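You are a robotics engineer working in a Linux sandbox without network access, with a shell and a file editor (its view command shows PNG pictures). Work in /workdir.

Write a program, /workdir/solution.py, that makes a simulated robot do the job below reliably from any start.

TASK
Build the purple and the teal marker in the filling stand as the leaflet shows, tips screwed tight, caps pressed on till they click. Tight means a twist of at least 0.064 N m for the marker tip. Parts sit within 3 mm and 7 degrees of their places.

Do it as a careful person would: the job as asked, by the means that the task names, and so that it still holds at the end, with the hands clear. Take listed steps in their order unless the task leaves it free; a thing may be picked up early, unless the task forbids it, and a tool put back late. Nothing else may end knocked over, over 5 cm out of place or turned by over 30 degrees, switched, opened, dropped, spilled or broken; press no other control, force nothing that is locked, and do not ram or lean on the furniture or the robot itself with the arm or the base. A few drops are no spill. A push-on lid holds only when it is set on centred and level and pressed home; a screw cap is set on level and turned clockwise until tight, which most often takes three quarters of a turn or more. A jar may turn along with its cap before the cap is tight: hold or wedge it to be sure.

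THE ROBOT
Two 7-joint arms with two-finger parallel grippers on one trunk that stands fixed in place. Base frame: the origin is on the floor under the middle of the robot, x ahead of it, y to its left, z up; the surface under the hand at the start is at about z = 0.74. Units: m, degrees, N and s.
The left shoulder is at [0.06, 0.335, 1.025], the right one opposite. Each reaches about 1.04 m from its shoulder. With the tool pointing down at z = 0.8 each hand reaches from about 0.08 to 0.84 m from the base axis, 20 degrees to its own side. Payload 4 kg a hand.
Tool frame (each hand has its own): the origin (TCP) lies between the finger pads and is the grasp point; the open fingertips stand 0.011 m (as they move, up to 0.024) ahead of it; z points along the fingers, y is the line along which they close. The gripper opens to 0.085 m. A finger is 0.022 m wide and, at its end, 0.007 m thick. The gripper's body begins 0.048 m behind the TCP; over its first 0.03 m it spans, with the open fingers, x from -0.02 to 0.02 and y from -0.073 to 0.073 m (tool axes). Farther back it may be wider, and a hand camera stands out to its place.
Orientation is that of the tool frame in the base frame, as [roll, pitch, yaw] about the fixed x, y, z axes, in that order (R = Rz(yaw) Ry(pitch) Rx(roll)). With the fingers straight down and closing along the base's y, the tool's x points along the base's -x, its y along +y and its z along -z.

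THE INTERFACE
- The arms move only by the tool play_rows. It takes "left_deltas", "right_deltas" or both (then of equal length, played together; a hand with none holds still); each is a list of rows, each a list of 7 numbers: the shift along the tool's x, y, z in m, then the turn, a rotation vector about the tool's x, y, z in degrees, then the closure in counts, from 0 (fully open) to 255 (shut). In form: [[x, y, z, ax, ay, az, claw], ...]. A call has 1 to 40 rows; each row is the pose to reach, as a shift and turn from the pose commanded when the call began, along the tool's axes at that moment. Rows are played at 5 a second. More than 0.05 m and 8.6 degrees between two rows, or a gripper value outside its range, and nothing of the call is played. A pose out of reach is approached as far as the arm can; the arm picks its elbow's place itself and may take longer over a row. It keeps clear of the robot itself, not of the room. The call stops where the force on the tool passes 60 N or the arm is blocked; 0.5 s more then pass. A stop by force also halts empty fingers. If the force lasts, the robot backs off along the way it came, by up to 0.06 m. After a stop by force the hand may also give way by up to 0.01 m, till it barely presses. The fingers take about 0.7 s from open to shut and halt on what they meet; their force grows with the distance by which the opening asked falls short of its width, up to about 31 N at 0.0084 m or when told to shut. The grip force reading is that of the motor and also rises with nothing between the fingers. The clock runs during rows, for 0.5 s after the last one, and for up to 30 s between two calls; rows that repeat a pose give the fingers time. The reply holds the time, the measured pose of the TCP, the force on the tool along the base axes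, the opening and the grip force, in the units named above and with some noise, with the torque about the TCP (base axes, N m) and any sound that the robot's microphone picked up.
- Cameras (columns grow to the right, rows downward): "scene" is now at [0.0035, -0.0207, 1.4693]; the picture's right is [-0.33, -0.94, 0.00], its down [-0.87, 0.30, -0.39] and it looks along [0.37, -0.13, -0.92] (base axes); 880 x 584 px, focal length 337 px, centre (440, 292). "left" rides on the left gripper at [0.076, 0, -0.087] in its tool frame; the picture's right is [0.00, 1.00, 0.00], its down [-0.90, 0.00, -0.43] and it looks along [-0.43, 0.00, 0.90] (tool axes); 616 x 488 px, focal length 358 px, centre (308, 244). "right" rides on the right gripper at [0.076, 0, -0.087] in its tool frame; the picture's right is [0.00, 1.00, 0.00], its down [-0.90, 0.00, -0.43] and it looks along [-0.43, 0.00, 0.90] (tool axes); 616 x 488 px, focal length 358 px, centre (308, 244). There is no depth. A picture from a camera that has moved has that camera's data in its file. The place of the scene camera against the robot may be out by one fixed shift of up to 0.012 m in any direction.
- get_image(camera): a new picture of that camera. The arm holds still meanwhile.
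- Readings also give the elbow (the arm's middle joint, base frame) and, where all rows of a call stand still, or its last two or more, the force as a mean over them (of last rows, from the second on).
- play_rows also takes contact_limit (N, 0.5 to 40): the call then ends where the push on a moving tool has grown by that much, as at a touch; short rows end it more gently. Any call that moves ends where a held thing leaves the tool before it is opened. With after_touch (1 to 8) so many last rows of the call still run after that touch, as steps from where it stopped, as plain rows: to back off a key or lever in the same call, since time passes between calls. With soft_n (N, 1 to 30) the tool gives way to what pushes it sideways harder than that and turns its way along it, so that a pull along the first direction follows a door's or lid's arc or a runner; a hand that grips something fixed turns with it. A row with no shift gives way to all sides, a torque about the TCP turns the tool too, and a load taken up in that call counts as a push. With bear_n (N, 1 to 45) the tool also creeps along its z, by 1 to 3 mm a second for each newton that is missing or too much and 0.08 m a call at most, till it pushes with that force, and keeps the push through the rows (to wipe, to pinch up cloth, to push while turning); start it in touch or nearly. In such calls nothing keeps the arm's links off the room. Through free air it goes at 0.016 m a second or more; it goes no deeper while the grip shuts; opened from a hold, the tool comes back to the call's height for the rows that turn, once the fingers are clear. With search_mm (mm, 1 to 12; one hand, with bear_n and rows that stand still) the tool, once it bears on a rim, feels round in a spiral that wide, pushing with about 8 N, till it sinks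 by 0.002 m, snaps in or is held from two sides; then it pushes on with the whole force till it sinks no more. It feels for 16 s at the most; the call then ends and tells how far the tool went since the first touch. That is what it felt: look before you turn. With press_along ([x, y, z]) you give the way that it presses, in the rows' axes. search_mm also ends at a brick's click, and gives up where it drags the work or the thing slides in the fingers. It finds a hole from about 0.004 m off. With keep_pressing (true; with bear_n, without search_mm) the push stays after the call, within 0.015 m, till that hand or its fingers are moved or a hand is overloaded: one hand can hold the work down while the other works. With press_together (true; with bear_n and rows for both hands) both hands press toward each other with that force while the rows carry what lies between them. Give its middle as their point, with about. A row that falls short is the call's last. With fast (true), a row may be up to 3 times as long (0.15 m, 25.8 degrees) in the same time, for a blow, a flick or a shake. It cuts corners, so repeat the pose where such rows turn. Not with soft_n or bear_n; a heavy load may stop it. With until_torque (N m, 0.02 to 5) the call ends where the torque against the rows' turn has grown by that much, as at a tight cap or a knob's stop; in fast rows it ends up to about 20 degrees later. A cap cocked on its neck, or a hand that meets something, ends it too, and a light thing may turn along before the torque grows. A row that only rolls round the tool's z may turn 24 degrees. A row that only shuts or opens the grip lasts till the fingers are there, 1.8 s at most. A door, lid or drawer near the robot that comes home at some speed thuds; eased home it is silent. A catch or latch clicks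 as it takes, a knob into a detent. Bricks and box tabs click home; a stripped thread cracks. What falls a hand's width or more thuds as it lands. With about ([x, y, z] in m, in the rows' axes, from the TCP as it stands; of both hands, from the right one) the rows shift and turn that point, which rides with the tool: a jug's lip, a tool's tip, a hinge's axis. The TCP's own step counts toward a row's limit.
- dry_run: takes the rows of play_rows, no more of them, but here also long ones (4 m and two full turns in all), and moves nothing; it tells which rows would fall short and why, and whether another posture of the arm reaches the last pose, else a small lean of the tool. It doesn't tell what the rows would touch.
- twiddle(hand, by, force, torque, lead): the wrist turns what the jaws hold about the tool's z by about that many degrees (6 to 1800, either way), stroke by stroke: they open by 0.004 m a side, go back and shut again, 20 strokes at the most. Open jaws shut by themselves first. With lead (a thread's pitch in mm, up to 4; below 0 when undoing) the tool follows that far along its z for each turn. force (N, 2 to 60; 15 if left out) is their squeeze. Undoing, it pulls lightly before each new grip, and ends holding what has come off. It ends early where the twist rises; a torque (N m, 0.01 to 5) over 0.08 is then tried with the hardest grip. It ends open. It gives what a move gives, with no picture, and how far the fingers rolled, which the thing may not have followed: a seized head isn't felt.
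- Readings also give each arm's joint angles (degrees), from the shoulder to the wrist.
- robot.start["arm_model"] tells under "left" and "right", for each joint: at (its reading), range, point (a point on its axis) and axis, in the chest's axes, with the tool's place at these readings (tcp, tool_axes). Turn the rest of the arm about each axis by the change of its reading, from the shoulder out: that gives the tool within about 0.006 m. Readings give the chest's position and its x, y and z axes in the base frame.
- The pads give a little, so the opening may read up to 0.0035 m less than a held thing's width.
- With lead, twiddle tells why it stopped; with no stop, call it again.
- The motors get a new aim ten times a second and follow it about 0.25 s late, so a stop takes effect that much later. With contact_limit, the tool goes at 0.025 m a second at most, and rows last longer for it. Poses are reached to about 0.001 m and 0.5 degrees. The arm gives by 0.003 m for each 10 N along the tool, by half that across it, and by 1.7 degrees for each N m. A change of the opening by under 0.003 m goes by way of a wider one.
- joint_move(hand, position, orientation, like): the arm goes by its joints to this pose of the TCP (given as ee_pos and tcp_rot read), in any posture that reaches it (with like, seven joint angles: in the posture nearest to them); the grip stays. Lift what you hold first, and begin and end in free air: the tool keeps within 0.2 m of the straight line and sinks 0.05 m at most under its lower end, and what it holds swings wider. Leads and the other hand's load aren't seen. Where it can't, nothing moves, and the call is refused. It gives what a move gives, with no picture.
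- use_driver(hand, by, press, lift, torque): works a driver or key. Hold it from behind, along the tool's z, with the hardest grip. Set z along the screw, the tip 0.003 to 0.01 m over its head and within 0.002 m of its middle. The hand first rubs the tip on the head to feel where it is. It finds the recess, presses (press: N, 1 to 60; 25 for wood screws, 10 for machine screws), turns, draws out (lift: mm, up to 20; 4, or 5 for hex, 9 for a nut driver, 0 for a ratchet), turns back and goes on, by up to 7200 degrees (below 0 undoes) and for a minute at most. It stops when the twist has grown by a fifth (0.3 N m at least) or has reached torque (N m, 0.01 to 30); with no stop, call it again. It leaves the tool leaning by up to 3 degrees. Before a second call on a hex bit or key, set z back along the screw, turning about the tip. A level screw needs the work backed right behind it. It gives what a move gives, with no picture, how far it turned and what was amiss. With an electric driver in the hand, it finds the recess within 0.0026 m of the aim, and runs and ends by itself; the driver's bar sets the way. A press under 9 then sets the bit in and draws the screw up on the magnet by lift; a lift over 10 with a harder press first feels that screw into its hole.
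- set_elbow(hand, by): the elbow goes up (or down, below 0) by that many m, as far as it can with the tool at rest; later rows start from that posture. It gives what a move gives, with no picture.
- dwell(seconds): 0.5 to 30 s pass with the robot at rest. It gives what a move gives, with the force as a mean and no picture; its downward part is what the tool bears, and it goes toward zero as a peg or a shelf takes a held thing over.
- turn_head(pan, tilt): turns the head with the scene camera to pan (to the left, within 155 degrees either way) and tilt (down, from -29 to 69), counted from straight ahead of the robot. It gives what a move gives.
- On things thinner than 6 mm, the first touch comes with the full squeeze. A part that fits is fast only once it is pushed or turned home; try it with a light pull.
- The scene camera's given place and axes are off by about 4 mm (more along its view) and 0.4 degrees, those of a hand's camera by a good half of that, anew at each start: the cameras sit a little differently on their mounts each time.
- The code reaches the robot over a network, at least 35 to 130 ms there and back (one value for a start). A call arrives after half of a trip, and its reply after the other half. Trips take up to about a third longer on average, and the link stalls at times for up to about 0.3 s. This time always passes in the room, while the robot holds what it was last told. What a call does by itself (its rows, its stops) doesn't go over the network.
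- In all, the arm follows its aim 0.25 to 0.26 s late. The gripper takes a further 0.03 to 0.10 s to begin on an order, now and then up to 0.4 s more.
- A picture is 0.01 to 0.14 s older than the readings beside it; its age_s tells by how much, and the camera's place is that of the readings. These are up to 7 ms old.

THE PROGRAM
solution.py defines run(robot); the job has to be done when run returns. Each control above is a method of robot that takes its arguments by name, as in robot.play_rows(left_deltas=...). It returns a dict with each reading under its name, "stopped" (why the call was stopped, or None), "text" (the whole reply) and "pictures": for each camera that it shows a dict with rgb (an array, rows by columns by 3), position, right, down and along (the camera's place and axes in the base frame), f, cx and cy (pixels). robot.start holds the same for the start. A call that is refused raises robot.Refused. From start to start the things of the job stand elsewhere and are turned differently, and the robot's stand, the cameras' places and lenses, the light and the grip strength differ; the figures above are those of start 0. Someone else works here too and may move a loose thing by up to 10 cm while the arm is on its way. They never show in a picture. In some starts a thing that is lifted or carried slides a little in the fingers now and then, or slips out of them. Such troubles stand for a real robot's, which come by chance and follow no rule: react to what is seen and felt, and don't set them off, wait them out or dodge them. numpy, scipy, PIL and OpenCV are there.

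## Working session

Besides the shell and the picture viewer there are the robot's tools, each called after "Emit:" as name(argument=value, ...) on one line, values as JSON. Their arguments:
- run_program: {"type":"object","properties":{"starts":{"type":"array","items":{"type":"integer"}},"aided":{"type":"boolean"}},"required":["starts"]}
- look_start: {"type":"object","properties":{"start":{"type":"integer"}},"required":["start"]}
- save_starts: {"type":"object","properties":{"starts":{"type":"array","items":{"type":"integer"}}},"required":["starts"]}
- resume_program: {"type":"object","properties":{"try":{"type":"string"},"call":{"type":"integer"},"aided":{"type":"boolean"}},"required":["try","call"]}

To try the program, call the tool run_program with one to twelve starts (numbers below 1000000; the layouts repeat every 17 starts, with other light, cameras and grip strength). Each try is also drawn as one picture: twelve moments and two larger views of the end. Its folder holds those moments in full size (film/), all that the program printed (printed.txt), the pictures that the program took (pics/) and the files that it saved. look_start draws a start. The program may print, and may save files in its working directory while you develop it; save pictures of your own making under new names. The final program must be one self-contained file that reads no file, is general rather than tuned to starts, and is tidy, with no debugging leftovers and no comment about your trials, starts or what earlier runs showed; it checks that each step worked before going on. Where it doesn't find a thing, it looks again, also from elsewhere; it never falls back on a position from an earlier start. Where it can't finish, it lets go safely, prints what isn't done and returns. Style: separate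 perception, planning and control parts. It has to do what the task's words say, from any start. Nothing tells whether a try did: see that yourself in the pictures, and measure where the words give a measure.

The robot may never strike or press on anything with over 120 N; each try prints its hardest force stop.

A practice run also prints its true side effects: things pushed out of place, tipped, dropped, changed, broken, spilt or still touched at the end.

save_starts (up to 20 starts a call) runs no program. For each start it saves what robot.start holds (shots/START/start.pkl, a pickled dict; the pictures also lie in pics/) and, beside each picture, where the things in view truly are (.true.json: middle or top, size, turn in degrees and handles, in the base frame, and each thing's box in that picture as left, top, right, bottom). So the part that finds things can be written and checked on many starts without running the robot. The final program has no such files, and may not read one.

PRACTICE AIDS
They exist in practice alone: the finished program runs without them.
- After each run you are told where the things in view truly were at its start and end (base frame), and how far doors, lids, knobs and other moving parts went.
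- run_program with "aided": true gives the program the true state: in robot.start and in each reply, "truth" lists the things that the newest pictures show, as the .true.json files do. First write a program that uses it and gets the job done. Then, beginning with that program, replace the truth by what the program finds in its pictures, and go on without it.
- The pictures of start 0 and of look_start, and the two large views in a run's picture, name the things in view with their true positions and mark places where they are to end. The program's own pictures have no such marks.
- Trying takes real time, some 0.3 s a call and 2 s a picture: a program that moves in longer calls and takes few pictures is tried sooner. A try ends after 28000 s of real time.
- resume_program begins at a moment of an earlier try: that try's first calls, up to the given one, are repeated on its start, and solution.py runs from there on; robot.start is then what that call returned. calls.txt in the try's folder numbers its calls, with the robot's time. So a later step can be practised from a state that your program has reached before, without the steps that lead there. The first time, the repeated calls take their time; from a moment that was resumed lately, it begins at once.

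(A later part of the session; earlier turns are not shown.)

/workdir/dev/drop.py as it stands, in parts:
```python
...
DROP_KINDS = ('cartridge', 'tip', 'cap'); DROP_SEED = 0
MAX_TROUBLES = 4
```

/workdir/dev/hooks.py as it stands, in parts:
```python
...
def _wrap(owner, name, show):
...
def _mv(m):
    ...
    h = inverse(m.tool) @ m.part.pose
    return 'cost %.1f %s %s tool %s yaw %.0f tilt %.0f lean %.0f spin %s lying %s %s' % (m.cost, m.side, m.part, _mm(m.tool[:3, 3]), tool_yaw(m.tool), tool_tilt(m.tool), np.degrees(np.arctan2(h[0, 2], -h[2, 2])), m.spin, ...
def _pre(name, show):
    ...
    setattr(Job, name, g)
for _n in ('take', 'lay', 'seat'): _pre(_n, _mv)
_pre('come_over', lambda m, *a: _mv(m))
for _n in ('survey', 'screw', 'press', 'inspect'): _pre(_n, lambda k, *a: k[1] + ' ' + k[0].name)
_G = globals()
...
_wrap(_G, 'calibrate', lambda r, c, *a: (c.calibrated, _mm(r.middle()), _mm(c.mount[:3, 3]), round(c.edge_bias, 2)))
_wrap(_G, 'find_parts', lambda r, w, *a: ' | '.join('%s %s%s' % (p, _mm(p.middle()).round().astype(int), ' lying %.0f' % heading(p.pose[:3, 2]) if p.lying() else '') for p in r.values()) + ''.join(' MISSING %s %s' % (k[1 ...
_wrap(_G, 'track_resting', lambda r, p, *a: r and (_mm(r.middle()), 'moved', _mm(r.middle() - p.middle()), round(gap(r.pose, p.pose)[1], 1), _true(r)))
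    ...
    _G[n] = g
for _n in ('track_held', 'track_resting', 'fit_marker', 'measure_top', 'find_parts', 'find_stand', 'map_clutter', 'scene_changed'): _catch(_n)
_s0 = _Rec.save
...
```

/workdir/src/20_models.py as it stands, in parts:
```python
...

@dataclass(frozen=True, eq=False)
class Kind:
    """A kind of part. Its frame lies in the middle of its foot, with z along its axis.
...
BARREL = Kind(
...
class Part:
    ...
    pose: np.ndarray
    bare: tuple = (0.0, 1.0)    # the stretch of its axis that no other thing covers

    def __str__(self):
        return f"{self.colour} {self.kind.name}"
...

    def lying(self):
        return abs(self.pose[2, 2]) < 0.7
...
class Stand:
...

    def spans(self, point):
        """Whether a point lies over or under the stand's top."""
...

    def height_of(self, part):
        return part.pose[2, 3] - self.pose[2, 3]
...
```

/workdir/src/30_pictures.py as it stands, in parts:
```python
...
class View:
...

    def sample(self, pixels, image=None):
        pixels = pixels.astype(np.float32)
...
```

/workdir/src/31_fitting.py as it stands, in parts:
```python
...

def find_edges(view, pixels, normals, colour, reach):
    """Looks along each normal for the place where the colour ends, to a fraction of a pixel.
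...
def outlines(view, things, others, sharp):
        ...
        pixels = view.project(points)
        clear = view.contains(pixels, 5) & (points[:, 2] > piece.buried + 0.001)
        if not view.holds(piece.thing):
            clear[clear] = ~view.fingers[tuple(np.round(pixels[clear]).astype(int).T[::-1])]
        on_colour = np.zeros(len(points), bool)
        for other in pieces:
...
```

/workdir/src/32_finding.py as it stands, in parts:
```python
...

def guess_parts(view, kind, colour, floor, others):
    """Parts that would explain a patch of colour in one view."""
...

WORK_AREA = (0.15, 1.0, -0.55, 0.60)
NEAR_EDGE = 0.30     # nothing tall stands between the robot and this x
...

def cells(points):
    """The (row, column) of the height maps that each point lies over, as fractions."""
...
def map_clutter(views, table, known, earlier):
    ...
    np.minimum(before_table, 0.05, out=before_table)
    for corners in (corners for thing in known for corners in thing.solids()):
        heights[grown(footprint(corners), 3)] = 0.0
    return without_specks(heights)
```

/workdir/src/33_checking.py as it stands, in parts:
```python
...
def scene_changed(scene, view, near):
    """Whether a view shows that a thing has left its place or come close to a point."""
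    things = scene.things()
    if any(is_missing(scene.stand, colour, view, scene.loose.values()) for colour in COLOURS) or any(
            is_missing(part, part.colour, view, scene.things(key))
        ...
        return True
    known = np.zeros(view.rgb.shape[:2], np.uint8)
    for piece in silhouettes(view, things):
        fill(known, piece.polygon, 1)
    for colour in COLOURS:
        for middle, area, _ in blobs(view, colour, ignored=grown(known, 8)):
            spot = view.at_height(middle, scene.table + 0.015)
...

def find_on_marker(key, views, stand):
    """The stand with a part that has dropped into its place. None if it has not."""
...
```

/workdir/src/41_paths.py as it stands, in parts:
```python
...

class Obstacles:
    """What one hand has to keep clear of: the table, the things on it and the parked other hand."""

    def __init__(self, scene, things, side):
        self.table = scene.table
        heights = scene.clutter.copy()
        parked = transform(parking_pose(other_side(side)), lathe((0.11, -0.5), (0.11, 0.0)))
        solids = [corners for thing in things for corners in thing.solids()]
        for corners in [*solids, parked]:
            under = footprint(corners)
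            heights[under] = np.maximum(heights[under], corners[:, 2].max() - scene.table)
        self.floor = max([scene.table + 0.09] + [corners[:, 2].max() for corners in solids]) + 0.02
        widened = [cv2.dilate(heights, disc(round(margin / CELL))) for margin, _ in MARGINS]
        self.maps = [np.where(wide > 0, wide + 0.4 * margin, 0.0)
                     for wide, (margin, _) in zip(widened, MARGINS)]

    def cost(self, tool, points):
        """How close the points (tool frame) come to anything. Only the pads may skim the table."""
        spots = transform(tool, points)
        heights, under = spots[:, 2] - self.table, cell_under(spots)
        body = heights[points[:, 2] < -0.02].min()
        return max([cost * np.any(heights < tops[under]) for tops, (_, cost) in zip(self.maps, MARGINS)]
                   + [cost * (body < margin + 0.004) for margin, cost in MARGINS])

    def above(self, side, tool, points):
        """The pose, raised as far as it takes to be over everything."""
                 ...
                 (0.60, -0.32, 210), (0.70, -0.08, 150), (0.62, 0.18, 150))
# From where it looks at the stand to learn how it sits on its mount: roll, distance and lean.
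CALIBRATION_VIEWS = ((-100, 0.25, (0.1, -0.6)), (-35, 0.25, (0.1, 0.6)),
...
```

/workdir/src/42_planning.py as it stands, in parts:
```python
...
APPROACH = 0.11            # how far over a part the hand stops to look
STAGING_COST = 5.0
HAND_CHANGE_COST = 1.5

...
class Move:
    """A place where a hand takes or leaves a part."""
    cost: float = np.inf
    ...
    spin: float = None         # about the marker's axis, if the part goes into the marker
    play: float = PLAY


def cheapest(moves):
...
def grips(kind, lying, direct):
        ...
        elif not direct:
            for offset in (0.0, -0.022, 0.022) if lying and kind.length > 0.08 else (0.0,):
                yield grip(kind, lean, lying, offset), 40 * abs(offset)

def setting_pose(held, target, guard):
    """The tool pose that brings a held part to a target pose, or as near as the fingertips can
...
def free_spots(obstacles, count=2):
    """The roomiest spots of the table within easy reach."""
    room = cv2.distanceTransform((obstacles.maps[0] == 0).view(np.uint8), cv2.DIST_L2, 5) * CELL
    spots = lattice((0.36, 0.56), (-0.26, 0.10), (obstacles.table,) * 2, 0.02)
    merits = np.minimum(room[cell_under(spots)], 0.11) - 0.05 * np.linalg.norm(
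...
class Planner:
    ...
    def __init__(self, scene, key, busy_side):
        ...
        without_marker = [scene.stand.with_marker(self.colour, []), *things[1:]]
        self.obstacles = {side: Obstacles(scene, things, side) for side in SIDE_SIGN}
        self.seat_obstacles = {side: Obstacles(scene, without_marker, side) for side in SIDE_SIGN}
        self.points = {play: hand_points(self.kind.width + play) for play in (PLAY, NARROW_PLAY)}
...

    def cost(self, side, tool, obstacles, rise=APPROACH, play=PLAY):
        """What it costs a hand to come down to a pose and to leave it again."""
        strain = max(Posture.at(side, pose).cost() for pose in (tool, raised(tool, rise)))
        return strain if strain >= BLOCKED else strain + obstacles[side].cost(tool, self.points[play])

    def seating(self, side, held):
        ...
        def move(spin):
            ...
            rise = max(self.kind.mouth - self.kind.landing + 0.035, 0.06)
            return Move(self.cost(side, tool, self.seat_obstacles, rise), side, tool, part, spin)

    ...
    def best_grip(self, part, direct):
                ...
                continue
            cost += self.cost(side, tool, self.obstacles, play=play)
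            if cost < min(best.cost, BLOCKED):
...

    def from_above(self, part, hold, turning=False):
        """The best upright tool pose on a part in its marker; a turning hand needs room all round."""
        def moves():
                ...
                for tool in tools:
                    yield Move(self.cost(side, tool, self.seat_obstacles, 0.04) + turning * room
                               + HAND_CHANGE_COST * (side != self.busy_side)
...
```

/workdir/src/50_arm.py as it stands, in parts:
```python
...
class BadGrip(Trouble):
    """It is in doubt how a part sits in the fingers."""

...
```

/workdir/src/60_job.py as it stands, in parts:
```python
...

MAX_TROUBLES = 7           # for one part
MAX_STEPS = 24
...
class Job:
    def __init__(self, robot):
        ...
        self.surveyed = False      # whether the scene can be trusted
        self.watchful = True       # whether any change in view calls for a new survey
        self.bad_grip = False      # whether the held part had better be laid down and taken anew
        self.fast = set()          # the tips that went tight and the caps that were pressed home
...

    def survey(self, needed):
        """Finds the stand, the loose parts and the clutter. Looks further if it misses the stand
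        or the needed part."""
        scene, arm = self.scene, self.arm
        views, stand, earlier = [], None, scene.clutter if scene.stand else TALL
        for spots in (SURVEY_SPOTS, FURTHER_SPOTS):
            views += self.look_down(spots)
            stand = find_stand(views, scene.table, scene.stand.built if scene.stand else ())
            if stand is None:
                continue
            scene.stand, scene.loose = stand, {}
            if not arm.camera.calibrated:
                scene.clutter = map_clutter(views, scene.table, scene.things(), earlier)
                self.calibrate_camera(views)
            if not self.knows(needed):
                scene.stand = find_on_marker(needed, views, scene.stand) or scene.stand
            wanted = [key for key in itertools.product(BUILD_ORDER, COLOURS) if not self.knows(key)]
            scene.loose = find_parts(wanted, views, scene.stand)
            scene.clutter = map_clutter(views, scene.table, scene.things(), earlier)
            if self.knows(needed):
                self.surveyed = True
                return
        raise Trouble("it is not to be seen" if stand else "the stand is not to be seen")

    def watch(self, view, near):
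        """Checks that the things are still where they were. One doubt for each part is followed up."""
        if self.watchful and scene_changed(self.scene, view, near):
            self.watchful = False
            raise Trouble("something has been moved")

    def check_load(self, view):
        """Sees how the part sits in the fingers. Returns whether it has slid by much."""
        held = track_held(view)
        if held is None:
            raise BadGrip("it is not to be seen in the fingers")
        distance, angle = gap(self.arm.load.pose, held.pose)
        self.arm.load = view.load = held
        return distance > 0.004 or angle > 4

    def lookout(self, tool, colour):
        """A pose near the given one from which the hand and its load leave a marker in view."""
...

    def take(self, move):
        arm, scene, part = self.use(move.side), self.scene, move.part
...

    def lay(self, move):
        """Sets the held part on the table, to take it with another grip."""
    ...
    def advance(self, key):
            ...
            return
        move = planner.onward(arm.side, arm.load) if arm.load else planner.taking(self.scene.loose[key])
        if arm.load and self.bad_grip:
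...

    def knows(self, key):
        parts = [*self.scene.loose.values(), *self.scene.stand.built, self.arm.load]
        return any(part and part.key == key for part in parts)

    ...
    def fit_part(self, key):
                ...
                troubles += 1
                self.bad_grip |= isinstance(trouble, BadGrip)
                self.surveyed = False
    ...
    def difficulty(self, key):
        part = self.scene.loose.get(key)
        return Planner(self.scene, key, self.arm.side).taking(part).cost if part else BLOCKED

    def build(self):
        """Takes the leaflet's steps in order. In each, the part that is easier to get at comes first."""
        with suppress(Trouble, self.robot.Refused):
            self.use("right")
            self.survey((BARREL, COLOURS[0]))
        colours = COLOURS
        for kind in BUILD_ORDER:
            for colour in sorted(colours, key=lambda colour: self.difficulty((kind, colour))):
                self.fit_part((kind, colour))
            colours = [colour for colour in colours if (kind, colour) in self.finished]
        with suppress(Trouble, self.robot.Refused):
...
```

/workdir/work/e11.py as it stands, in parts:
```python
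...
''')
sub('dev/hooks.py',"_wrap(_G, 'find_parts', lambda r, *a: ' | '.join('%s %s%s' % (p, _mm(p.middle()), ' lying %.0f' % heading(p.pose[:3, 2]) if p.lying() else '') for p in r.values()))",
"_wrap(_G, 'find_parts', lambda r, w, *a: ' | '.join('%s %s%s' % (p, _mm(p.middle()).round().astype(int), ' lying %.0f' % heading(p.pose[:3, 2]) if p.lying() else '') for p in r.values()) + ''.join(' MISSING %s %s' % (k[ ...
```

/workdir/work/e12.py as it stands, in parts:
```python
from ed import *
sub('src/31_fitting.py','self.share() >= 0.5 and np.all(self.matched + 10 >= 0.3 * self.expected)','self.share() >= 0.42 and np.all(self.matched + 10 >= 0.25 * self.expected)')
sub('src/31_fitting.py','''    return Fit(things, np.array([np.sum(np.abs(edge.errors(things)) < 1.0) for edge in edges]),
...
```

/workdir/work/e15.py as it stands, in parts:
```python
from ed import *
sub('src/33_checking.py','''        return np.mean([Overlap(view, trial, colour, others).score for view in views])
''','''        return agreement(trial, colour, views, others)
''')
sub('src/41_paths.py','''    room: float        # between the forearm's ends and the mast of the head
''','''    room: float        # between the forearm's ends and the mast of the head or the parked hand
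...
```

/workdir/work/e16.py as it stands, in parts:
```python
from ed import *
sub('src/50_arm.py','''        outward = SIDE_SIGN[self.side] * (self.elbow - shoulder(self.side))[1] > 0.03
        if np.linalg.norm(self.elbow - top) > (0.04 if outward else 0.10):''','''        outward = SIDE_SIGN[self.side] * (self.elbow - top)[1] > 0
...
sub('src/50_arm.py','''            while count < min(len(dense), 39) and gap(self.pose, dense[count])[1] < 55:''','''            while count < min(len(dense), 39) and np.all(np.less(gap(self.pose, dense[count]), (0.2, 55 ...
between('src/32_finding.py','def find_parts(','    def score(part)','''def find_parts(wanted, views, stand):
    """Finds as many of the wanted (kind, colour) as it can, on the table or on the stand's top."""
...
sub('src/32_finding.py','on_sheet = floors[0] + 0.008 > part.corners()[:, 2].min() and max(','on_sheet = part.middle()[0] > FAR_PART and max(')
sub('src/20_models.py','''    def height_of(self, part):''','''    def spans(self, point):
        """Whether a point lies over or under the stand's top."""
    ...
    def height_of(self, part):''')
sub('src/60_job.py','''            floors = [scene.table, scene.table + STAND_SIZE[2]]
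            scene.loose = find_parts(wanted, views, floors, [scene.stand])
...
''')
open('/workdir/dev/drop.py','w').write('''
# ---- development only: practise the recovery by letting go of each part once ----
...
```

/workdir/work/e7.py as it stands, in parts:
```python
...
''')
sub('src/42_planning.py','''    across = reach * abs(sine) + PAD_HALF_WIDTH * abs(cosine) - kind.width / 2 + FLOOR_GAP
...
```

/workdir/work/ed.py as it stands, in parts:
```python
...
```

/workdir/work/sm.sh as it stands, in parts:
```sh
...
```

```bash
cd /workdir; cp -r src work/src_before_stray; cat > work/e1.py <<'EOF'
from ed import *
# ---- models
sub('src/20_models.py','''    bare: tuple = (0.0, 1.0)    # the stretch of its axis that no other thing covers
''','''    bare: tuple = (0.0, 1.0)    # the stretch of its axis that no other thing covers
    doubtful: bool = False      # whether it needs a closer look before it is taken
''')
sub('src/20_models.py','''    def lying(self):''','''    def axis(self):
        """Points along its axis."""
        return transform(self.pose, lattice((0.0, 0.0), (0.0, 0.0), (0.0, self.kind.length), 0.005))

    def body(self):
        """The middle of its largest coloured piece."""
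        return next(piece.corners for piece in self.pieces() if piece.coloured).mean(0)

    def lying(self):''')
between('src/20_models.py','    def spans(self, point):','    def height_of','''    def encloses(self, points):
        """Whether any of the points lies inside its body."""
        local = transform(inverse(self.pose), points) + UP * STAND_SIZE[2] / 2
        return bool(np.any(np.all(np.abs(local) < np.divide(STAND_SIZE, 2) - 0.002, axis=1)))

''')
# ---- pictures
sub('src/30_pictures.py','''    def sample(self, pixels, image=None):''','''    def shows(self, pixels, margin=3):
        """Whether each pixel lies in the picture and clear of the hand."""
        return self.contains(pixels, margin) & (self.sample(pixels[None], self.fingers.view(np.uint8))[0] == 0)

    def sample(self, pixels, image=None):''')
sub('src/31_fitting.py','''        clear = view.contains(pixels, 5) & (points[:, 2] > piece.buried + 0.001)
        if not view.holds(piece.thing):
            clear[clear] = ~view.fingers[tuple(np.round(pixels[clear]).astype(int).T[::-1])]
''','''        clear = view.contains(pixels, 5) if view.holds(piece.thing) else view.shows(pixels, 5)
        clear &= points[:, 2] > piece.buried + 0.001
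''')
sub('src/31_fitting.py','''def find_edges(''','''def covered(view, things, margin):
    """The pixels that the things take up, and those near them."""
    mask = np.zeros(view.rgb.shape[:2], np.uint8)
    for piece in silhouettes(view, things):
        fill(mask, piece.polygon, 1)
    return grown(mask, margin)


def find_edges(''')
sub('src/33_checking.py','''    things = scene.things()
    if any(''','''    if any(''')
sub('src/33_checking.py','''    known = np.zeros(view.rgb.shape[:2], np.uint8)
    for piece in silhouettes(view, things):
        fill(known, piece.polygon, 1)
''','''    known = covered(view, scene.things(), 8)
''')
sub('src/33_checking.py','ignored=grown(known, 8)','ignored=known')
# ---- finding
between('src/32_finding.py','def guess_parts(','WORK_AREA = (','''def guess_parts(view, kind, colour, table, others):
    """Parts on the table that would explain a patch of colour in one view."""
    for middle, area, axis in blobs(view, colour):
        spot = view.at_height(middle, table + kind.width / 2)
        direction = heading(view.at_height(middle + axis, spot[2]) - spot)
        if not within(WORK_AREA, spot):
            continue
        for part in resting_parts(kind, colour, table, direction):
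            height = part.body()[2]
            part = part.at(shift(*view.at_height(middle, height) - part.body()) @ part.pose)
            overlap = Overlap(view, part, colour, others)
            if overlap.seen and 0.5 * overlap.area < area < 1.7 * overlap.area:
                error = view.at_height(middle, height) - view.at_height(overlap.centroid, height)
                yield part.at(shift(*error) @ part.pose)


def likeliest(guesses, views, others, count=4):
    """The few guesses that agree best with the views. The first of the others is the stand."""
    distinct = []
    for part in guesses:
        if not others[0].encloses(part.axis()) and not any(
                np.linalg.norm(part.middle() - other.middle()) < 0.003
                and np.abs(part.pose - other.pose).max() < 0.14 for other in distinct):
            distinct.append(part)
    return sorted(distinct, key=lambda part: -agreement(part, part.colour, views, others))[:count]


def fits_on_table(key, views, table, others, **options):
    guesses = [part for view in views for part in guess_parts(view, *key, table, others)]
    return [refine_resting(part, views, others, **options) for part in likeliest(guesses, views, others)]


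def upside_down(cap, views):
    """A cap's outline is alike either way round; its open end shows a rim round a bore."""
    evidence = 0.0
    for view, (height, sign) in itertools.product(views, ((0.0, -1), (CAP.length, 1))):
        facing = sign * cap.pose[:3, 2] @ unit(view.pose[:3, 3] - transform(cap.pose, UP * height))
        pixels = view.project(transform(cap.pose, lathe((0.0072, height), (0.0097, height))))
        bore, rim = view.sample(pixels.reshape(2, -1, 2))
        if (facing > 0.35 and view.shows(pixels).all()
                and np.mean(colour_score(rim, cap.colour) > COLOUR_THRESHOLD) > 0.6):
            contrast = np.abs(np.log((bore.sum(1) + 30) / (rim.sum(1) + 30))).mean()
            evidence += sign * facing * (contrast - BORE_CONTRAST)
    return evidence > 0


def find_parts(wanted, views, stand):
    """Finds as many of the wanted (kind, colour) as it can on the table."""
    table = stand.pose[2, 3] - STAND_SIZE[2]
    candidates = [fit for key in wanted for fit in fits_on_table(key, views, table, [stand], reaches=(6, 3))]

    def score(part):
        rivals = [other for other in found.values() if other.key != part.key]
        known = [stand, *rivals]
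        on_sheet = part.middle()[0] > FAR_PART and max(
            Overlap(view, part, part.colour, known).on_table for view in views) < 0.15
        taken = any(np.linalg.norm(part.middle() - other.middle()) < 0.015 for other in rivals)
        return 0.0 if on_sheet or taken else agreement(part, part.colour, views, known)

    def judged(fit, merit):
        part = fit.thing
        fallen = part.kind is not BARREL and part.lying() or part.kind is CAP and upside_down(part, views)
        return replace(part, doubtful=bool(fallen or merit < 0.7 or not fit.good()))

    # The clearest part is settled first; a second round judges each in the light of all others.
    found = {}
    for _ in range(2):
        remaining = candidates
        while remaining:
            merit, best = max(((score(fit.thing), fit) for fit in remaining), key=lambda pair: pair[0])
            found.pop(best.thing.key, None)
            if merit > 0.6:
                found[best.thing.key] = judged(best, merit)
            remaining = [fit for fit in remaining if fit.thing.key != best.thing.key]
    return found


def stray_spots(colour, views, table, known, count=2):
    """Where the patches of a colour that no known thing explains come from, the likeliest first."""
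    sightings = [(view, middle) for view in views for middle, _, _ in
                 blobs(view, colour, ignored=covered(view, known, 3))]
    spots = [view.at_height(middle, table + height)
             for view, middle in sightings for height in np.arange(0.006, 0.085, 0.004)]
    spots = np.reshape([spot for spot in spots if within(WORK_AREA, spot) and spot[0] < STAND_LIMIT], (-1, 3))
    votes = sum(np.exp(-np.sum((view.project(spots) - middle) ** 2, 1) / 10 ** 2) for view, middle in sightings)
    for _ in range(count):
        if np.any(votes):
            best = spots[np.argmax(votes)]
            votes[np.linalg.norm(spots - best, axis=1) < 0.05] = 0.0
            yield best


def find_stray(key, views, table, known):
    """A part in any pose: it may have come to rest on or against another thing. None if it is not seen."""
    def tumbled(spot):
        for slope, way in itertools.product((0, 30, 60, 75, 90, 105, 120, 150, 180), range(0, 360, 20)):
            part = Part(*key, turn(z=way) @ turn(y=slope))
            yield part.at(shift(*spot - part.body()) @ part.pose)

    def fitted(part):
        spread = (0.005, 0.005, 0.005, 8.0, 8.0, 8.0 * (kind is BARREL))
        return refine(part, views, known, spread, frame=placed(part.pose, part.middle()), **rounds)

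    def merit(fit):
        return agreement(fit.thing, colour, views, known) + fit.share() / 2 + 0.05 * (fit in on_table)

    (kind, colour), rounds = key, dict(reaches=(12, 6, 3), sharp=(3, 2))
    on_table = fits_on_table(key, views, table, known, **rounds)
    anyhow = [fitted(part) for spot in stray_spots(colour, views, table, known)
              for part in likeliest(tumbled(spot), views, known, count=6)]
    best = max(on_table + anyhow, key=merit, default=None)
    if not best or merit(best) < 0.85:
        return None
    if kind is CAP and upside_down(best.thing, views):
        return best.thing.at(best.thing.pose @ shift(z=CAP.length) @ turn(y=180))
    return best.thing


BORE_CONTRAST = 0.17
''')
sub('src/32_finding.py','''def cells(points):''','''def within(area, point):
    return area[0] < point[0] < area[1] and area[2] < point[1] < area[3]


def cells(points):''')
sub('src/32_finding.py','''    for corners in (corners for thing in known for corners in thing.solids()):
        heights[grown(footprint(corners), 3)] = 0.0
''','''    # What is left uncleared right beside the known things is their own blur, unless it is wood.
    wooden = sum(plan_of(view, view.wood, BLOCK_HEIGHT - 0.004) for view in views) > 1
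    for corners in (corners for thing in known for corners in thing.solids()):
        beside = grown(footprint(corners), 3)
        heights[beside] = np.minimum(heights, BLOCK_HEIGHT * wooden)[beside]
''')
sub('src/31_fitting.py','''@dataclass
class Fit:''','''@dataclass(eq=False)
class Fit:''')
EOF
cd work; python e1.py; cat > t47.py <<'EOF'
from lib import *
import os,time,sys
# ordinary surveys: anything doubtful or missing?
for run in sys.argv[1:]:
    i,a,r=caught(run,'find_parts')[0]
    st=next(x for y in a[2:] for x in (y if isinstance(y,list) else [y]) if isinstance(x,Stand))
    t=time.time(); F=find_parts([(k,c) for k in BUILD_ORDER for c in COLOURS],a[1],st)
    print(run,len(F),'%.1fs'%(time.time()-t),[str(p) for p in F.values() if p.doubtful],'moved',max(mm(np.linalg.norm(p.middle()-F[p.key].middle())) for p in r if p.key in F),flush=True)
EOF
(python t47.py $(cd ../runs; ls -d 017* 020*) & python t47.py $(cd ../runs; ls -d 018* 019*); wait)
```

```text
017_start10 8 3.4s [] moved 0.0
018_start12 8 4.1s [] moved 0.0
017_start11 8 3.4s [] moved 0.0
018_start13 8 3.8s [] moved 0.0
017_start12 8 4.2s [] moved 0.1
018_start14 8 4.0s [] moved 0.1
018_start15 8 3.5s [] moved 0.0
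018_start16 8 3.8s [] moved 0.0
018_start9 8 3.6s [] moved 0.1Traceback (most recent call last):
  File "/workdir/work/t47.py", line 5, in <module>
    i,a,r=caught(run,'find_parts')[0]
          ~~~~~~~~~~~~~~~~~~~~~~~~^^^
IndexError: list index out of range
Traceback (most recent call last):
  File "/workdir/work/t47.py", line 5, in <module>
    i,a,r=caught(run,'find_parts')[0]
          ~~~~~~~~~~~~~~~~~~~~~~~~^^^
IndexError: list index out of range
```

```bash
cd /workdir; cat > work/e2.py <<'EOF'
from ed import *
between('src/41_paths.py','class Obstacles:','    def cost(self, tool','''class Obstacles:
    """What one hand has to keep clear of: the table, the things on it and the parked other hand.
    The level is the height over the table of the surface that it takes a part from."""

    def __init__(self, scene, things, side, level=0.0):
        self.table, self.level = scene.table, level
        heights = scene.clutter.copy()
        parked = transform(parking_pose(other_side(side)), lathe((0.11, -0.5), (0.11, 0.0)))
        solids = [corners for thing in things for corners in thing.solids()]
        for corners in [*solids, parked]:
            under = footprint(corners)
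            heights[under] = np.maximum(heights[under], corners[:, 2].max() - scene.table)
        if level:
            heights[(level - 0.001 < heights) & (heights < level + 0.009)] = level - 0.001
        self.floor = max([scene.table + 0.09] + [corners[:, 2].max() for corners in solids]) + 0.02
        widened = [cv2.dilate(heights, disc(round(margin / CELL))) for margin, _ in MARGINS]
        self.maps = [np.where(wide > 0, wide + 0.4 * margin, 0.0)
                     for wide, (margin, _) in zip(widened, MARGINS)]

    @cached_property
    def room(self):
        """How far each cell lies from anything that stands higher than the level."""
        return cv2.distanceTransform((self.maps[0] <= self.level).view(np.uint8), cv2.DIST_L2, 5) * CELL

''')
sub('src/41_paths.py','''# From where it looks at the stand''','''# From where it looks at a fallen part: roll, distance and lean.
CLOSE_VIEWS = ((-135, 0.22, (0.25, 0.25)), (-45, 0.22, (-0.2, 0.25)),
               (45, 0.22, (-0.2, -0.25)), (135, 0.22, (0.25, -0.25)))
# From where it looks at the stand''')
sub('src/42_planning.py','''    room = cv2.distanceTransform((obstacles.maps[0] == 0).view(np.uint8), cv2.DIST_L2, 5) * CELL
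''','''    room = obstacles.room
''')
sub('src/42_planning.py','''    play: float = PLAY
''','''    play: float = PLAY
    push: np.ndarray = None    # how far the shut fingers go on, if they push the part
''')
sub('src/42_planning.py','"""A place where a hand takes or leaves a part."""','"""A place where a hand takes, leaves or pushes a part."""')
sub('src/42_planning.py','''def setting_pose(''','''def pushes(part):
    """Frames under a resting part, just behind it, whose x is a way to push it: a lying one is
    pushed on an end or broadside."""
    along, corners = heading(part.pose[:3, 2]), part.corners()
    for angle in (0, 20, -20, 90, -90, 160, -160, 180) if part.lying() else range(0, 360, 30):
        frame = turn(z=along + angle)
        aim = part.middle() if abs(angle) == 90 else part.axis()[0 if abs(angle) < 90 else -1]
        behind = ((corners - aim) @ frame[:3, 0]).min() - PUSH_GAP
        yield placed(frame, [*aim[:2], corners[:, 2].min()]) @ shift(x=behind)


def pushing_poses():
    """Poses of the shut hand in such a frame, each with a cost of its own."""
    pads = box((-PAD_HALF_WIDTH, PAD_HALF_WIDTH), (-0.007, 0.007), (fingertip_reach(0.0),))
    for yaw, lean, aside in itertools.product(
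            range(0, 360, 90), ((0.0, 0.0), (0.45, 0.0), (0.0, 0.4), (0.0, -0.4)), (0.0, 0.008, -0.008)):
        tool = tool_pose(np.zeros(3), yaw, unit(np.array([*lean, -1.0])))
        x, y, z = transform(tool, pads).T
        position = [-x.max(), aside - y[np.argsort(z)[:2 if any(lean) else 4]].mean(), FLOOR_GAP - z.min()]
        yield placed(tool, position), 2.0 * any(lean) + 200 * abs(aside)


def setting_pose(''')
sub('src/42_planning.py','''STAGING_COST = 5.0
''','''PUSH_GAP = 0.008           # how far behind a part the shut fingers come down
PUSH_LENGTHS = (0.02, 0.04, 0.06, 0.08)
STAGING_COST = 5.0
''')
sub('src/42_planning.py','''        self.obstacles = {side: Obstacles(scene, things, side) for side in SIDE_SIGN}
''','''        level = scene.loose[key].corners()[:, 2].min() - scene.table if key in scene.loose else 0.0
        self.obstacles = {side: Obstacles(scene, things, side, level * (level > 0.015)) for side in SIDE_SIGN}
''')
sub('src/42_planning.py','''    def from_above(self''','''    def pushing(self, part):
        """The best way to push a part that is hemmed in to where a hand can take it."""
        def room(length):
            return self.obstacles["right"].room[cell_under(part.axis() + length * frame[:3, 0])]

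        def outcome(length):
            pushed = part.at(shift(*length * frame[:3, 0]) @ part.pose)
            return min(self.taking(pushed).cost, 30) + 400 * np.mean(np.maximum(0.03 - room(length), 0))

        points, best = hand_points(0.0), Move()
        around = {side: Obstacles(self.scene, self.scene.things(), side, self.obstacles[side].level)
                  for side in SIDE_SIGN}
        for frame in pushes(part):
            moves = [Move(cost + HAND_CHANGE_COST * (side != self.busy_side), side, frame @ pose, part)
                     for side in SIDE_SIGN for pose, cost in pushing_poses()]
            costs = np.array([self.cost(move.side, move.tool, around, points) for move in moves])
            for length in PUSH_LENGTHS:
                push = (PUSH_GAP + length) * frame[:3, 0]
                for index, step in itertools.product(np.flatnonzero(costs < BLOCKED), (0.01, 0.0)):
                    tool = shift(*push - step * frame[:3, 0]) @ moves[index].tool
                    costs[index] = max(costs[index], self.cost(moves[index].side, tool, self.obstacles, points))
                if costs.min() >= BLOCKED or np.any(room(length) < min(room(0).min(), self.kind.width / 2) - 0.003):
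                    break
                move = cheapest(replace(move, cost=move.cost + cost) for move, cost in zip(moves, costs))
                best = cheapest([best, replace(move, cost=move.cost + 30 * length + outcome(length), push=push)])
        return best

    def from_above(self''')
sub('src/42_planning.py','''    def cost(self, side, tool, obstacles, rise=APPROACH, play=PLAY):''','''    def cost(self, side, tool, obstacles, points=None, rise=APPROACH):''')
sub('src/42_planning.py','''obstacles[side].cost(tool, self.points[play])''','''obstacles[side].cost(tool, self.points[PLAY] if points is None else points)''')
sub('src/42_planning.py','self.seat_obstacles, rise)','self.seat_obstacles, rise=rise)')
sub('src/42_planning.py','self.seat_obstacles, 0.04)','self.seat_obstacles, rise=0.04)')
sub('src/42_planning.py','self.obstacles, play=play)','self.obstacles, self.points[play])')
EOF
cd work; python e2.py; cat >> lib.py <<'EOF'
def resurvey(run,n):
    "like scene_after, with the current perception"
    i,a,r=next(f for f in caught(run,'find_parts') if f[0]>n); st=a[2]; V=a[1]; table=st.pose[2,3]-STAND_SIZE[2]
    sc=Scene(table,None,st,find_parts([tuple(k) for k in a[0]],V,st)); sc.clutter=map_clutter(V,table,sc.things(),scene_after(run,0)[0].clutter); return sc,V
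def mv(m):
    if m.tool is None: return 'none'
    return 'cost %.1f %s tool %s yaw %.0f tilt %.0f play %.0f push %s'%(m.cost,m.side,mm(m.tool[:3,3]),tool_yaw(m.tool),tool_tilt(m.tool),m.play*1e3,None if m.push is None else mm(m.push))
EOF
cat > t41.py <<'EOF'
from lib import *
import time
T=[]
for run,n,kind in (('020_start0',310,'tip'),('020_start5',139,'cartridge'),('020_start14',156,'cartridge')):
    sc,V=resurvey(run,n)
    p=next(p for p in sc.loose.values() if p.kind.name==kind and p.lying()); c=p.middle()
    P=Planner(sc,p.key,'right'); t=time.time(); print(run,p.doubtful,'take',mv(P.taking(p)),'%.1f'%(time.time()-t)); t=time.time(); m=P.pushing(p); print('  push',mv(m),'%.1f'%(time.time()-t))
    ex=[]
    if m.tool is not None:
        q=p.at(shift(*m.push-PUSH_GAP*unit(m.push))@p.pose); print('  then',mv(P.taking(q)))
        ex=[(transform(s@m.tool,box(*b)),(0,0,255)) for s in (np.eye(4),shift(*m.push)) for b in finger_boxes(0.0)[0::5]]+[(q.corners(),(0,255,0))]
    T.append(plan_view(sc,c,extra=ex))
sheet(T,3)
EOF
python t41.py && echo ok
```

```text
020_start0 True take none 0.0
  push cost 17.7 right tool [504.7 133.6 766. ] yaw -110 tilt 0 play 16 push [-63.7  23.8   0. ] 0.6
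  then cost 8.3 right tool [422.8 177.8 766. ] yaw 140 tilt 0 play 16 push None
020_start5 True take none 0.0
  push cost 46.6 left tool [605.4  97.4 766.5] yaw 161 tilt 24 play 16 push [ -9.2 -26.4   0. ] 0.3
  then none
020_start14 True take none 0.0
  push cost 24.5 right tool [626.6  53.4 765.6] yaw -114 tilt 0 play 16 push [-43.9  19.4   0. ] 0.6
  then cost 14.7 right tool [519.2 109.7 765.9] yaw 156 tilt 0 play 16 push None
ok
```

View /workdir/work/a.png

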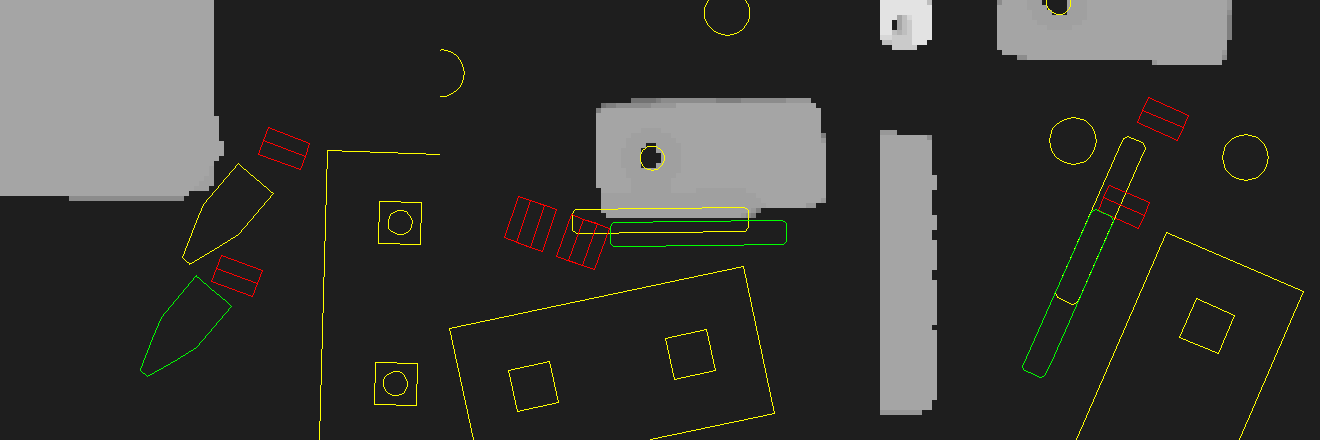

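```bash
cd /workdir/work; python - <<'EOF'
from ed import *
sub('src/32_finding.py','''    wooden = sum(plan_of(view, view.wood, BLOCK_HEIGHT - 0.004) for view in views) > 1
''','''    wooden = sum(plan_of(view, view.wood, BLOCK_HEIGHT - 0.003) for view in views) > 0.7 * looks
''')
sub('src/42_planning.py','(0.0, -0.022, 0.022) if lying','(0.0, -0.022, 0.022, -0.036, 0.036) if lying')
EOF
python t41.py && echo ok
```

```text
020_start0 True take none 0.0
  push cost 17.7 right tool [504.7 133.6 766. ] yaw -110 tilt 0 play 16 push [-63.7  23.8   0. ] 0.6
  then cost 8.3 right tool [422.8 177.8 766. ] yaw 140 tilt 0 play 16 push None
020_start5 True take none 0.0
  push cost 18.8 right tool [596.2  85.3 765.7] yaw -179 tilt 0 play 16 push [  1.1 -88.    0. ] 0.5
  then cost 1.4 right tool [606.6 -94.6 767.9] yaw 91 tilt 35 play 16 push None
020_start14 True take none 0.0
  push cost 24.5 right tool [626.6  53.4 765.6] yaw -114 tilt 0 play 16 push [-43.9  19.4   0. ] 0.8
  then cost 14.7 right tool [519.2 109.7 765.9] yaw 156 tilt 0 play 16 push None
ok
```

```bash
cd /workdir/work; python - <<'EOF'
from ed import *
J='src/60_job.py'
between(J,'    def survey(self, needed):','    def watch(','''    def survey(self, needed):
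        """Finds the stand, the loose parts and the clutter. Looks further if it misses the stand
        or the needed part."""
        scene, arm = self.scene, self.arm
        views, stand, earlier = [], None, scene.clutter if scene.stand else TALL
        for spots in (SURVEY_SPOTS, FURTHER_SPOTS):
            views += self.look_down(spots)
            stand = find_stand(views, scene.table, scene.stand.built if scene.stand else ())
            if stand is None:
                continue
            scene.stand, scene.loose = stand, {}
            if not arm.camera.calibrated:
                scene.clutter = map_clutter(views, scene.table, scene.things(), earlier)
                self.calibrate_camera(views)
            wanted = [key for key in itertools.product(BUILD_ORDER, COLOURS) if not self.knows(key)]
            scene.loose = find_parts(wanted, views, scene.stand)
            if needed in wanted and needed not in scene.loose:
                scene.stand = find_on_marker(needed, views, scene) or scene.stand
            scene.clutter = map_clutter(views, scene.table, scene.things(), earlier)
            if not self.knows(needed):
                views += self.search(needed, views)
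                scene.clutter = map_clutter(views, scene.table, scene.things(), earlier)
            if self.knows(needed):
                self.surveyed = True
                return
        raise Trouble("it is not to be seen" if stand else "the stand is not to be seen")

    def search(self, key, views):
        """Looks all round at the places where a fallen part may be. Returns the new views."""
        scene, close = self.scene, []
        known = scene.things(without=key)
        guess = [scene.loose[key].middle()] if key in scene.loose else []
        for spot in [*guess, *stray_spots(key[1], views, scene.table, scene.things())]:
            around = []
            for place in CLOSE_VIEWS:
                with suppress(Trouble):
                    around.append(self.look_from(camera_toward(self.arm.side, spot, *place)))
            close += around
            part = find_stray(key, around, scene.table, known)
            if part:
                scene.loose[key] = part
                break
        return close

''')
between(J,'    def take(self, move):','    def lay(','''    def approach(self, move, opening):
        """Brings the fingers down at a resting part, looking on the way. Returns the part."""
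        arm, scene, part = self.use(move.side), self.scene, move.part
        hold = inverse(part.pose) @ move.tool
        views = []

        def look_again():
            views.append(arm.look())
            found = track_resting(part, views, scene.things(without=part.key))
            if found is None:
                raise Trouble("it is not where it was")
            scene.loose[part.key] = found
            return found

        arm.set_opening(opening)
        self.travel(raised(move.tool, APPROACH))
        part = look_again()
        self.watch(views[0], part.middle())
        lowest = transform(part.pose @ hold, fingertips(arm.opening))[:, 2].min()
        hover = min(max(part.corners()[:, 2].max() + 0.012, scene.stand.pose[2, 3] + 0.003) - lowest, APPROACH)
        arm.follow([raised(part.pose @ hold, hover)])
        part = look_again()
        arm.settle(raised(part.pose @ hold, hover), tolerance=move.play / 7)
        if arm.creep(raised(part.pose @ hold, 0.002), step=0.005)["stopped"]:
            raise BadGrip("the fingers met something on the way down")
        part = look_again()
        arm.settle(part.pose @ hold, tolerance=0.0008)
        self.bad_grip = False
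        return part

    def take(self, move):
        part = self.approach(move, move.part.kind.width + move.play)
        self.arm.grasp(part)
        del self.scene.loose[part.key]
        self.arm.rise(0.04)

    def push(self, move):
        """Pushes a part that is hemmed in toward the open, with the shut fingers."""
        self.approach(move, 0.0)
        arm, self.surveyed = self.arm, False
        arm.creep(shift(*move.push) @ arm.pose, step=0.004)
        arm.creep(shift(*-0.004 * unit(move.push)) @ arm.pose)
        arm.rise(0.07)

''')
between(J,'        move = planner.onward(arm.side, arm.load) if','    def knows(','''        part = self.scene.loose.get(key)
        move = planner.onward(arm.side, arm.load) if arm.load else planner.taking(part)
        if self.bad_grip or move.cost >= BLOCKED:
            remedy = planner.laying(arm.side, arm.load, planner.stages) if arm.load else planner.pushing(part)
            move = cheapest([remedy, replace(move, cost=move.cost + BLOCKED / 2)])
        if move.cost >= BLOCKED:
            raise Trouble("there is no room for the hand")
        if arm.load:
            (self.lay if move.spin is None else self.seat)(move)
        else:
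            (self.take if move.push is None else self.push)(move)

''')
sub(J,'any(part and part.key == key for part in parts)','any(part and part.key == key and not part.doubtful for part in parts)')
sub(J,'self.bad_grip |= isinstance(trouble, BadGrip)','self.bad_grip = isinstance(trouble, BadGrip) or self.bad_grip and bool(self.arm.load)')
sub(J,'''        self.watchful = True
        for _''','''        self.watchful, self.bad_grip = True, False
        for _''')
sub(J,'self.bad_grip = False      # whether the held part had better be laid down and taken anew','self.bad_grip = False      # whether the part had better be laid or pushed elsewhere first')
sub(J,'MAX_TROUBLES = 7           # for one part','MAX_TROUBLES = 5           # in one go at one part')
sub(J,'''In each, the part that is easier to get at comes first."""''','''In each, the part that is easier to get at comes
        first, and one that would not be fitted gets a second go after the other."""''')
sub(J,'''            for colour in sorted(colours, key=lambda colour: self.difficulty((kind, colour))):
                self.fit_part((kind, colour))
''','''            for key in 2 * sorted(((kind, colour) for colour in colours), key=self.difficulty):
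                if key not in self.finished:
                    self.fit_part(key)
''')
sub('src/50_arm.py','"""It is in doubt how a part sits in the fingers."""','"""The grip on a part has failed to serve, or the fingers did not get to it."""')
between('src/33_checking.py','def find_on_marker(',None,'''def find_on_marker(key, views, scene):
    """The stand with a part that has dropped into its place. None if it has not."""
    kind, colour = key
    stand = scene.stand.with_marker(colour, [*scene.stand.marker(colour), scene.stand.seat(kind, colour)])
    return measure_top(stand, colour, views, scene.loose.values())
''')
sub('dev/hooks.py',"for _n in ('take', 'lay', 'seat')","for _n in ('take', 'lay', 'seat', 'push')")
sub('dev/hooks.py',"lying %s %s' % (m.cost","lying %s%s %s' % (m.cost")
sub('dev/hooks.py',"m.spin, m.part.lying(), {k","m.spin, m.part.lying(), '' if m.push is None else ' PUSH %s' % _mm(m.push), {k")
sub('dev/hooks.py',"('survey', 'screw'","('survey', 'search', 'screw'")
sub('dev/hooks.py',"' lying %.0f' % heading(p.pose[:3, 2]) if p.lying() else '')","(' lying %.0f' % heading(p.pose[:3, 2]) if p.lying() else '') + '?' * p.doubtful)")
sub('dev/hooks.py',"MAX_TROUBLES = 4\n","_wrap(_G, 'find_stray', lambda r, *a: r and (str(r), _mm(r.middle()), 'heading %.0f' % heading(r.pose[:3, 2]), _true(r)))\nMAX_TROUBLES = 3\n")
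sub('dev/hooks.py',"'map_clutter', 'scene_changed')","'map_clutter', 'scene_changed', 'find_stray')")
sub('dev/drop.py',"MAX_TROUBLES = 4\n","")
EOF
cat > t48.py <<'EOF'
from lib import *
import time,sys,re
# after each drop: what the new perception makes of the overhead views alone
for run in sys.argv[1:]:
    log=pickle.load(open(f'/workdir/runs/{run}/log.pkl','rb')); txt=open(f'/workdir/runs/{run}/log.txt').read()
    for m in re.finditer(r'#(\d+) [^\n]*\n-- DROP (\w+) (\w+)',txt):
        n,colour,kind=int(m[1]),m[2],m[3]; key=(K[kind],colour)
        sc,V=resurvey(run,n); p=sc.loose.get(key); i=V[-1].call
        tr=[t for j in range(n+3,i+1) for t in log[j][2].get('truth',[]) or [] if t['name']==NAMES[kind]]
        def T(x):
            t=min(tr,key=lambda t:np.linalg.norm(np.array(t['centre'])-x)); return '%s tilt %s'%(mm(t['centre']-x).round(),t['tilt'])
        t=time.time(); S=list(stray_spots(colour,V,sc.table,sc.things())); q=find_stray(key,V,sc.table,sc.things(key))
        on=None if p or any(b.key==key for b in sc.stand.built) else find_on_marker(key,V,sc)
        print(run,n,colour,kind,'| parts:',p and (p.doubtful,T(p.middle())),'| on marker',bool(on),'| spots',[T(s) for s in S],'| stray:',q and (T(q.middle()),round(np.degrees(np.arccos(q.pose[2,2]))),round(heading(q.pose[:3,2]))),'%.0fs'%(time.time()-t),flush=True)
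EOF
(python t48.py 020_start0 020_start1 > o1.txt 2>&1 & python t48.py 020_start5 020_start14 > o2.txt 2>&1; wait); cat o1.txt o2.txt
```

```text
020_start0 158 purple cartridge | parts: (True, '[ 1. -0.  0.] tilt 90') | on marker False | spots ['[-128.  172.  -16.] tilt 0'] | stray: ('[ 1. -0.  0.] tilt 90', 90, 89) 5s
020_start0 225 teal cartridge | parts: (True, '[ 1. -1.  0.] tilt 90') | on marker False | spots ['[-228.   35.  -76.] tilt 90'] | stray: ('[ 1. -0.  0.] tilt 90', 90, 17) 5s
020_start0 310 teal tip | parts: (True, '[0. 0. 0.] tilt 90') | on marker False | spots ['[-74. -89. -55.] tilt 0'] | stray: ('[0. 0. 0.] tilt 90', 90, 139) 5s
020_start0 402 purple tip | parts: (True, '[1. 0. 0.] tilt 90') | on marker False | spots ['[-231.  236.  -54.] tilt 90'] | stray: ('[1. 0. 0.] tilt 90', 90, 127) 5s
020_start0 508 purple cap | parts: (True, '[-0.  0.  1.] tilt 90') | on marker False | spots [] | stray: ('[-0.  1.  1.] tilt 90', 90, -99) 4s
020_start1 109 purple cartridge | parts: (True, '[ 0. -0.  0.] tilt 90') | on marker False | spots [] | stray: ('[ 0. -0.  0.] tilt 90', 90, 137) 5s
020_start1 178 teal cartridge | parts: (True, '[ 7. -6. 24.] tilt 90') | on marker False | spots ['[-8. -8. 24.] tilt 90', '[  2.   7. -24.] tilt 90'] | stray: ('[ 0. -0.  0.] tilt 90', 90, 95) 4s
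020_start1 286 purple tip | parts: None | on marker False | spots ['[-5.  0. 23.] tilt 0', '[  3. -46.  59.] tilt 0'] | stray: ('[-10.   2.  23.] tilt 0', 95, -8) 3s
020_start5 139 purple cartridge | parts: (True, '[ 0. -0.  0.] tilt 90') | on marker False | spots [] | stray: ('[-0. -1.  0.] tilt 90', 90, -89) 5s
020_start5 236 teal cartridge | parts: (True, '[ 1. -0.  0.] tilt 90') | on marker False | spots ['[-164.  -60.  -76.] tilt 90', '[-164.   90.  -76.] tilt 90'] | stray: ('[ 1. -0.  0.] tilt 90', 90, -86) 5s
020_start5 315 teal tip | parts: (True, '[0. 0. 1.] tilt 90') | on marker False | spots ['[-91.  50. -50.] tilt 0', '[-92. 199. -54.] tilt 0'] | stray: ('[1. 0. 1.] tilt 90', 90, 115) 6s
020_start14 156 purple cartridge | parts: (True, '[ 0. -1.  1.] tilt 90') | on marker False | spots ['[-77. 262.  13.] tilt 0', '[-83. 125. -19.] tilt 0'] | stray: ('[ 0. -0.  1.] tilt 90', 90, 156) 5s
020_start14 259 teal cartridge | parts: (True, '[ 0. -0.  1.] tilt 90') | on marker False | spots ['[-137.  279.  -35.] tilt 90', '[-144.  105.  -35.] tilt 90'] | stray: ('[ 0. -0.  1.] tilt 90', 90, 45) 6s
020_start14 352 teal tip | parts: (True, '[-0.  0.  1.] tilt 90') | on marker False | spots ['[-67. 133. -10.] tilt 0', '[-72. -44. -14.] tilt 0'] | stray: ('[-0.  1.  1.] tilt 90', 90, 59) 5s
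```

```bash
cd /workdir/work; python - <<'EOF'
from ed import *
between('src/32_finding.py','''    sightings = [(view, middle)''','''    for _ in range(count):
        if np.any(votes)''','''    sightings = [(view, middle) for view in views
                 for middle, _, _ in blobs(view, colour, ignored=covered(view, known, 3))
                 if within((WORK_AREA[0], STAND_LIMIT, *WORK_AREA[2:]), view.at_height(middle, table + 0.02))]
    spots = np.array([view.at_height(middle, table + height)
                      for view, middle in sightings for height in np.arange(0.006, 0.085, 0.004)])
    votes = sum(np.exp(-np.sum((view.project(spots) - middle) ** 2, 1) / 100) for view, middle in sightings)
''')
sub('src/32_finding.py','''        return agreement(fit.thing, colour, views, known) + fit.share() / 2 + 0.05 * (fit in on_table)
''','''        if known[0].encloses(fit.thing.axis()) or fit.thing.corners()[:, 2].min() < table - 0.003:
            return 0.0
        return agreement(fit.thing, colour, views, known) + fit.share() / 2 + 0.05 * (fit in on_table)
''')
EOF
sed -e 's/^from lib import \*/import lib; from lib import */' t48.py > t48b.py; python - <<'EOF'
s=open('t48b.py').read()
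s=s.replace("# after each","""src=open('/workdir/src/32_finding.py').read(); a=src.index('def find_stray'); b=src.index('BORE_CONTRAST =')
exec(src[a:b].replace('    if not best or','    print("   ",[round(merit(f),2) for f in on_table],[round(merit(f),2) for f in anyhow],best and round(best.share(),2))\\n    if not best or'))
# after each""").replace("| parts:',p and (p.doubtful,T(p.middle())),'| on marker',bool(on),'","")
open('t48b.py','w').write(s)
EOF
python t48b.py 020_start1 020_start14 2>&1 | sed 's/np.float64//g; s/[()]//g'
```

```text
    [1.45, 1.45, 1.45, 1.45] [1.39, 1.39, 1.39, 1.39, 1.39, 1.39, 1.39, 1.39, 1.4, 1.4, 1.39, 1.39] 0.91
020_start1 109 purple cartridge | spots [] | stray: '[ 0. -0.  0.] tilt 90', 90, 137 5s
    [0.89, 0.89, 0.71, 0.88] [1.34, 1.34, 1.33, 1.33, 1.33, 1.33, 0.81, 0.81, 0.55, 0.55, 0.53, 0.53] 0.8
020_start1 178 teal cartridge | spots ['[-8. -8. 24.] tilt 90', '[  2.   7. -24.] tilt 90'] | stray: '[ 0. -0.  0.] tilt 90', 90, 95 4s
    [0.66, 0.6, 0.51, 0.6] [0.92, 0.92, 0.91, 0.92, 0.0, 0.91] 0.36
020_start1 286 purple tip | spots ['[-5.  0. 23.] tilt 0', '[  3. -46.  59.] tilt 0'] | stray: '[-10.   2.  23.] tilt 0', 95, -8 3s
    [1.34, 1.34, 1.34, 1.34] [1.32, 1.32, 1.32, 1.32, 1.31, 1.31, 1.01, 1.01, 0.79, 0.79, 0.61, 0.6] 0.74
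020_start14 156 purple cartridge | spots ['[-76. 260.   9.] tilt 0'] | stray: '[ 0. -0.  1.] tilt 90', 90, 156 5s
    [1.37, 1.37, 1.37, 1.37] [1.36, 1.36, 1.36, 1.36, 1.35, 1.35, 1.0, 1.0, 0.93, 0.93, 0.82, 0.82] 0.83
020_start14 259 teal cartridge | spots ['[-137.  281.  -35.] tilt 90', '[-122.  247.  -75.] tilt 90'] | stray: '[ 0. -0.  1.] tilt 90', 90, 45 5s
    [1.27, 1.27, 0.61, 0.64] [0.0, 0.0, 0.0, 0.0, 0.0, 1.25, 0.76, 0.77, 0.78, 0.76, 0.66, 0.77] 0.76
020_start14 352 teal tip | spots ['[-67. 133. -10.] tilt 0', '[-51. 102. -50.] tilt 0'] | stray: '[-0.  1.  1.] tilt 90', 90, 59 5s
```

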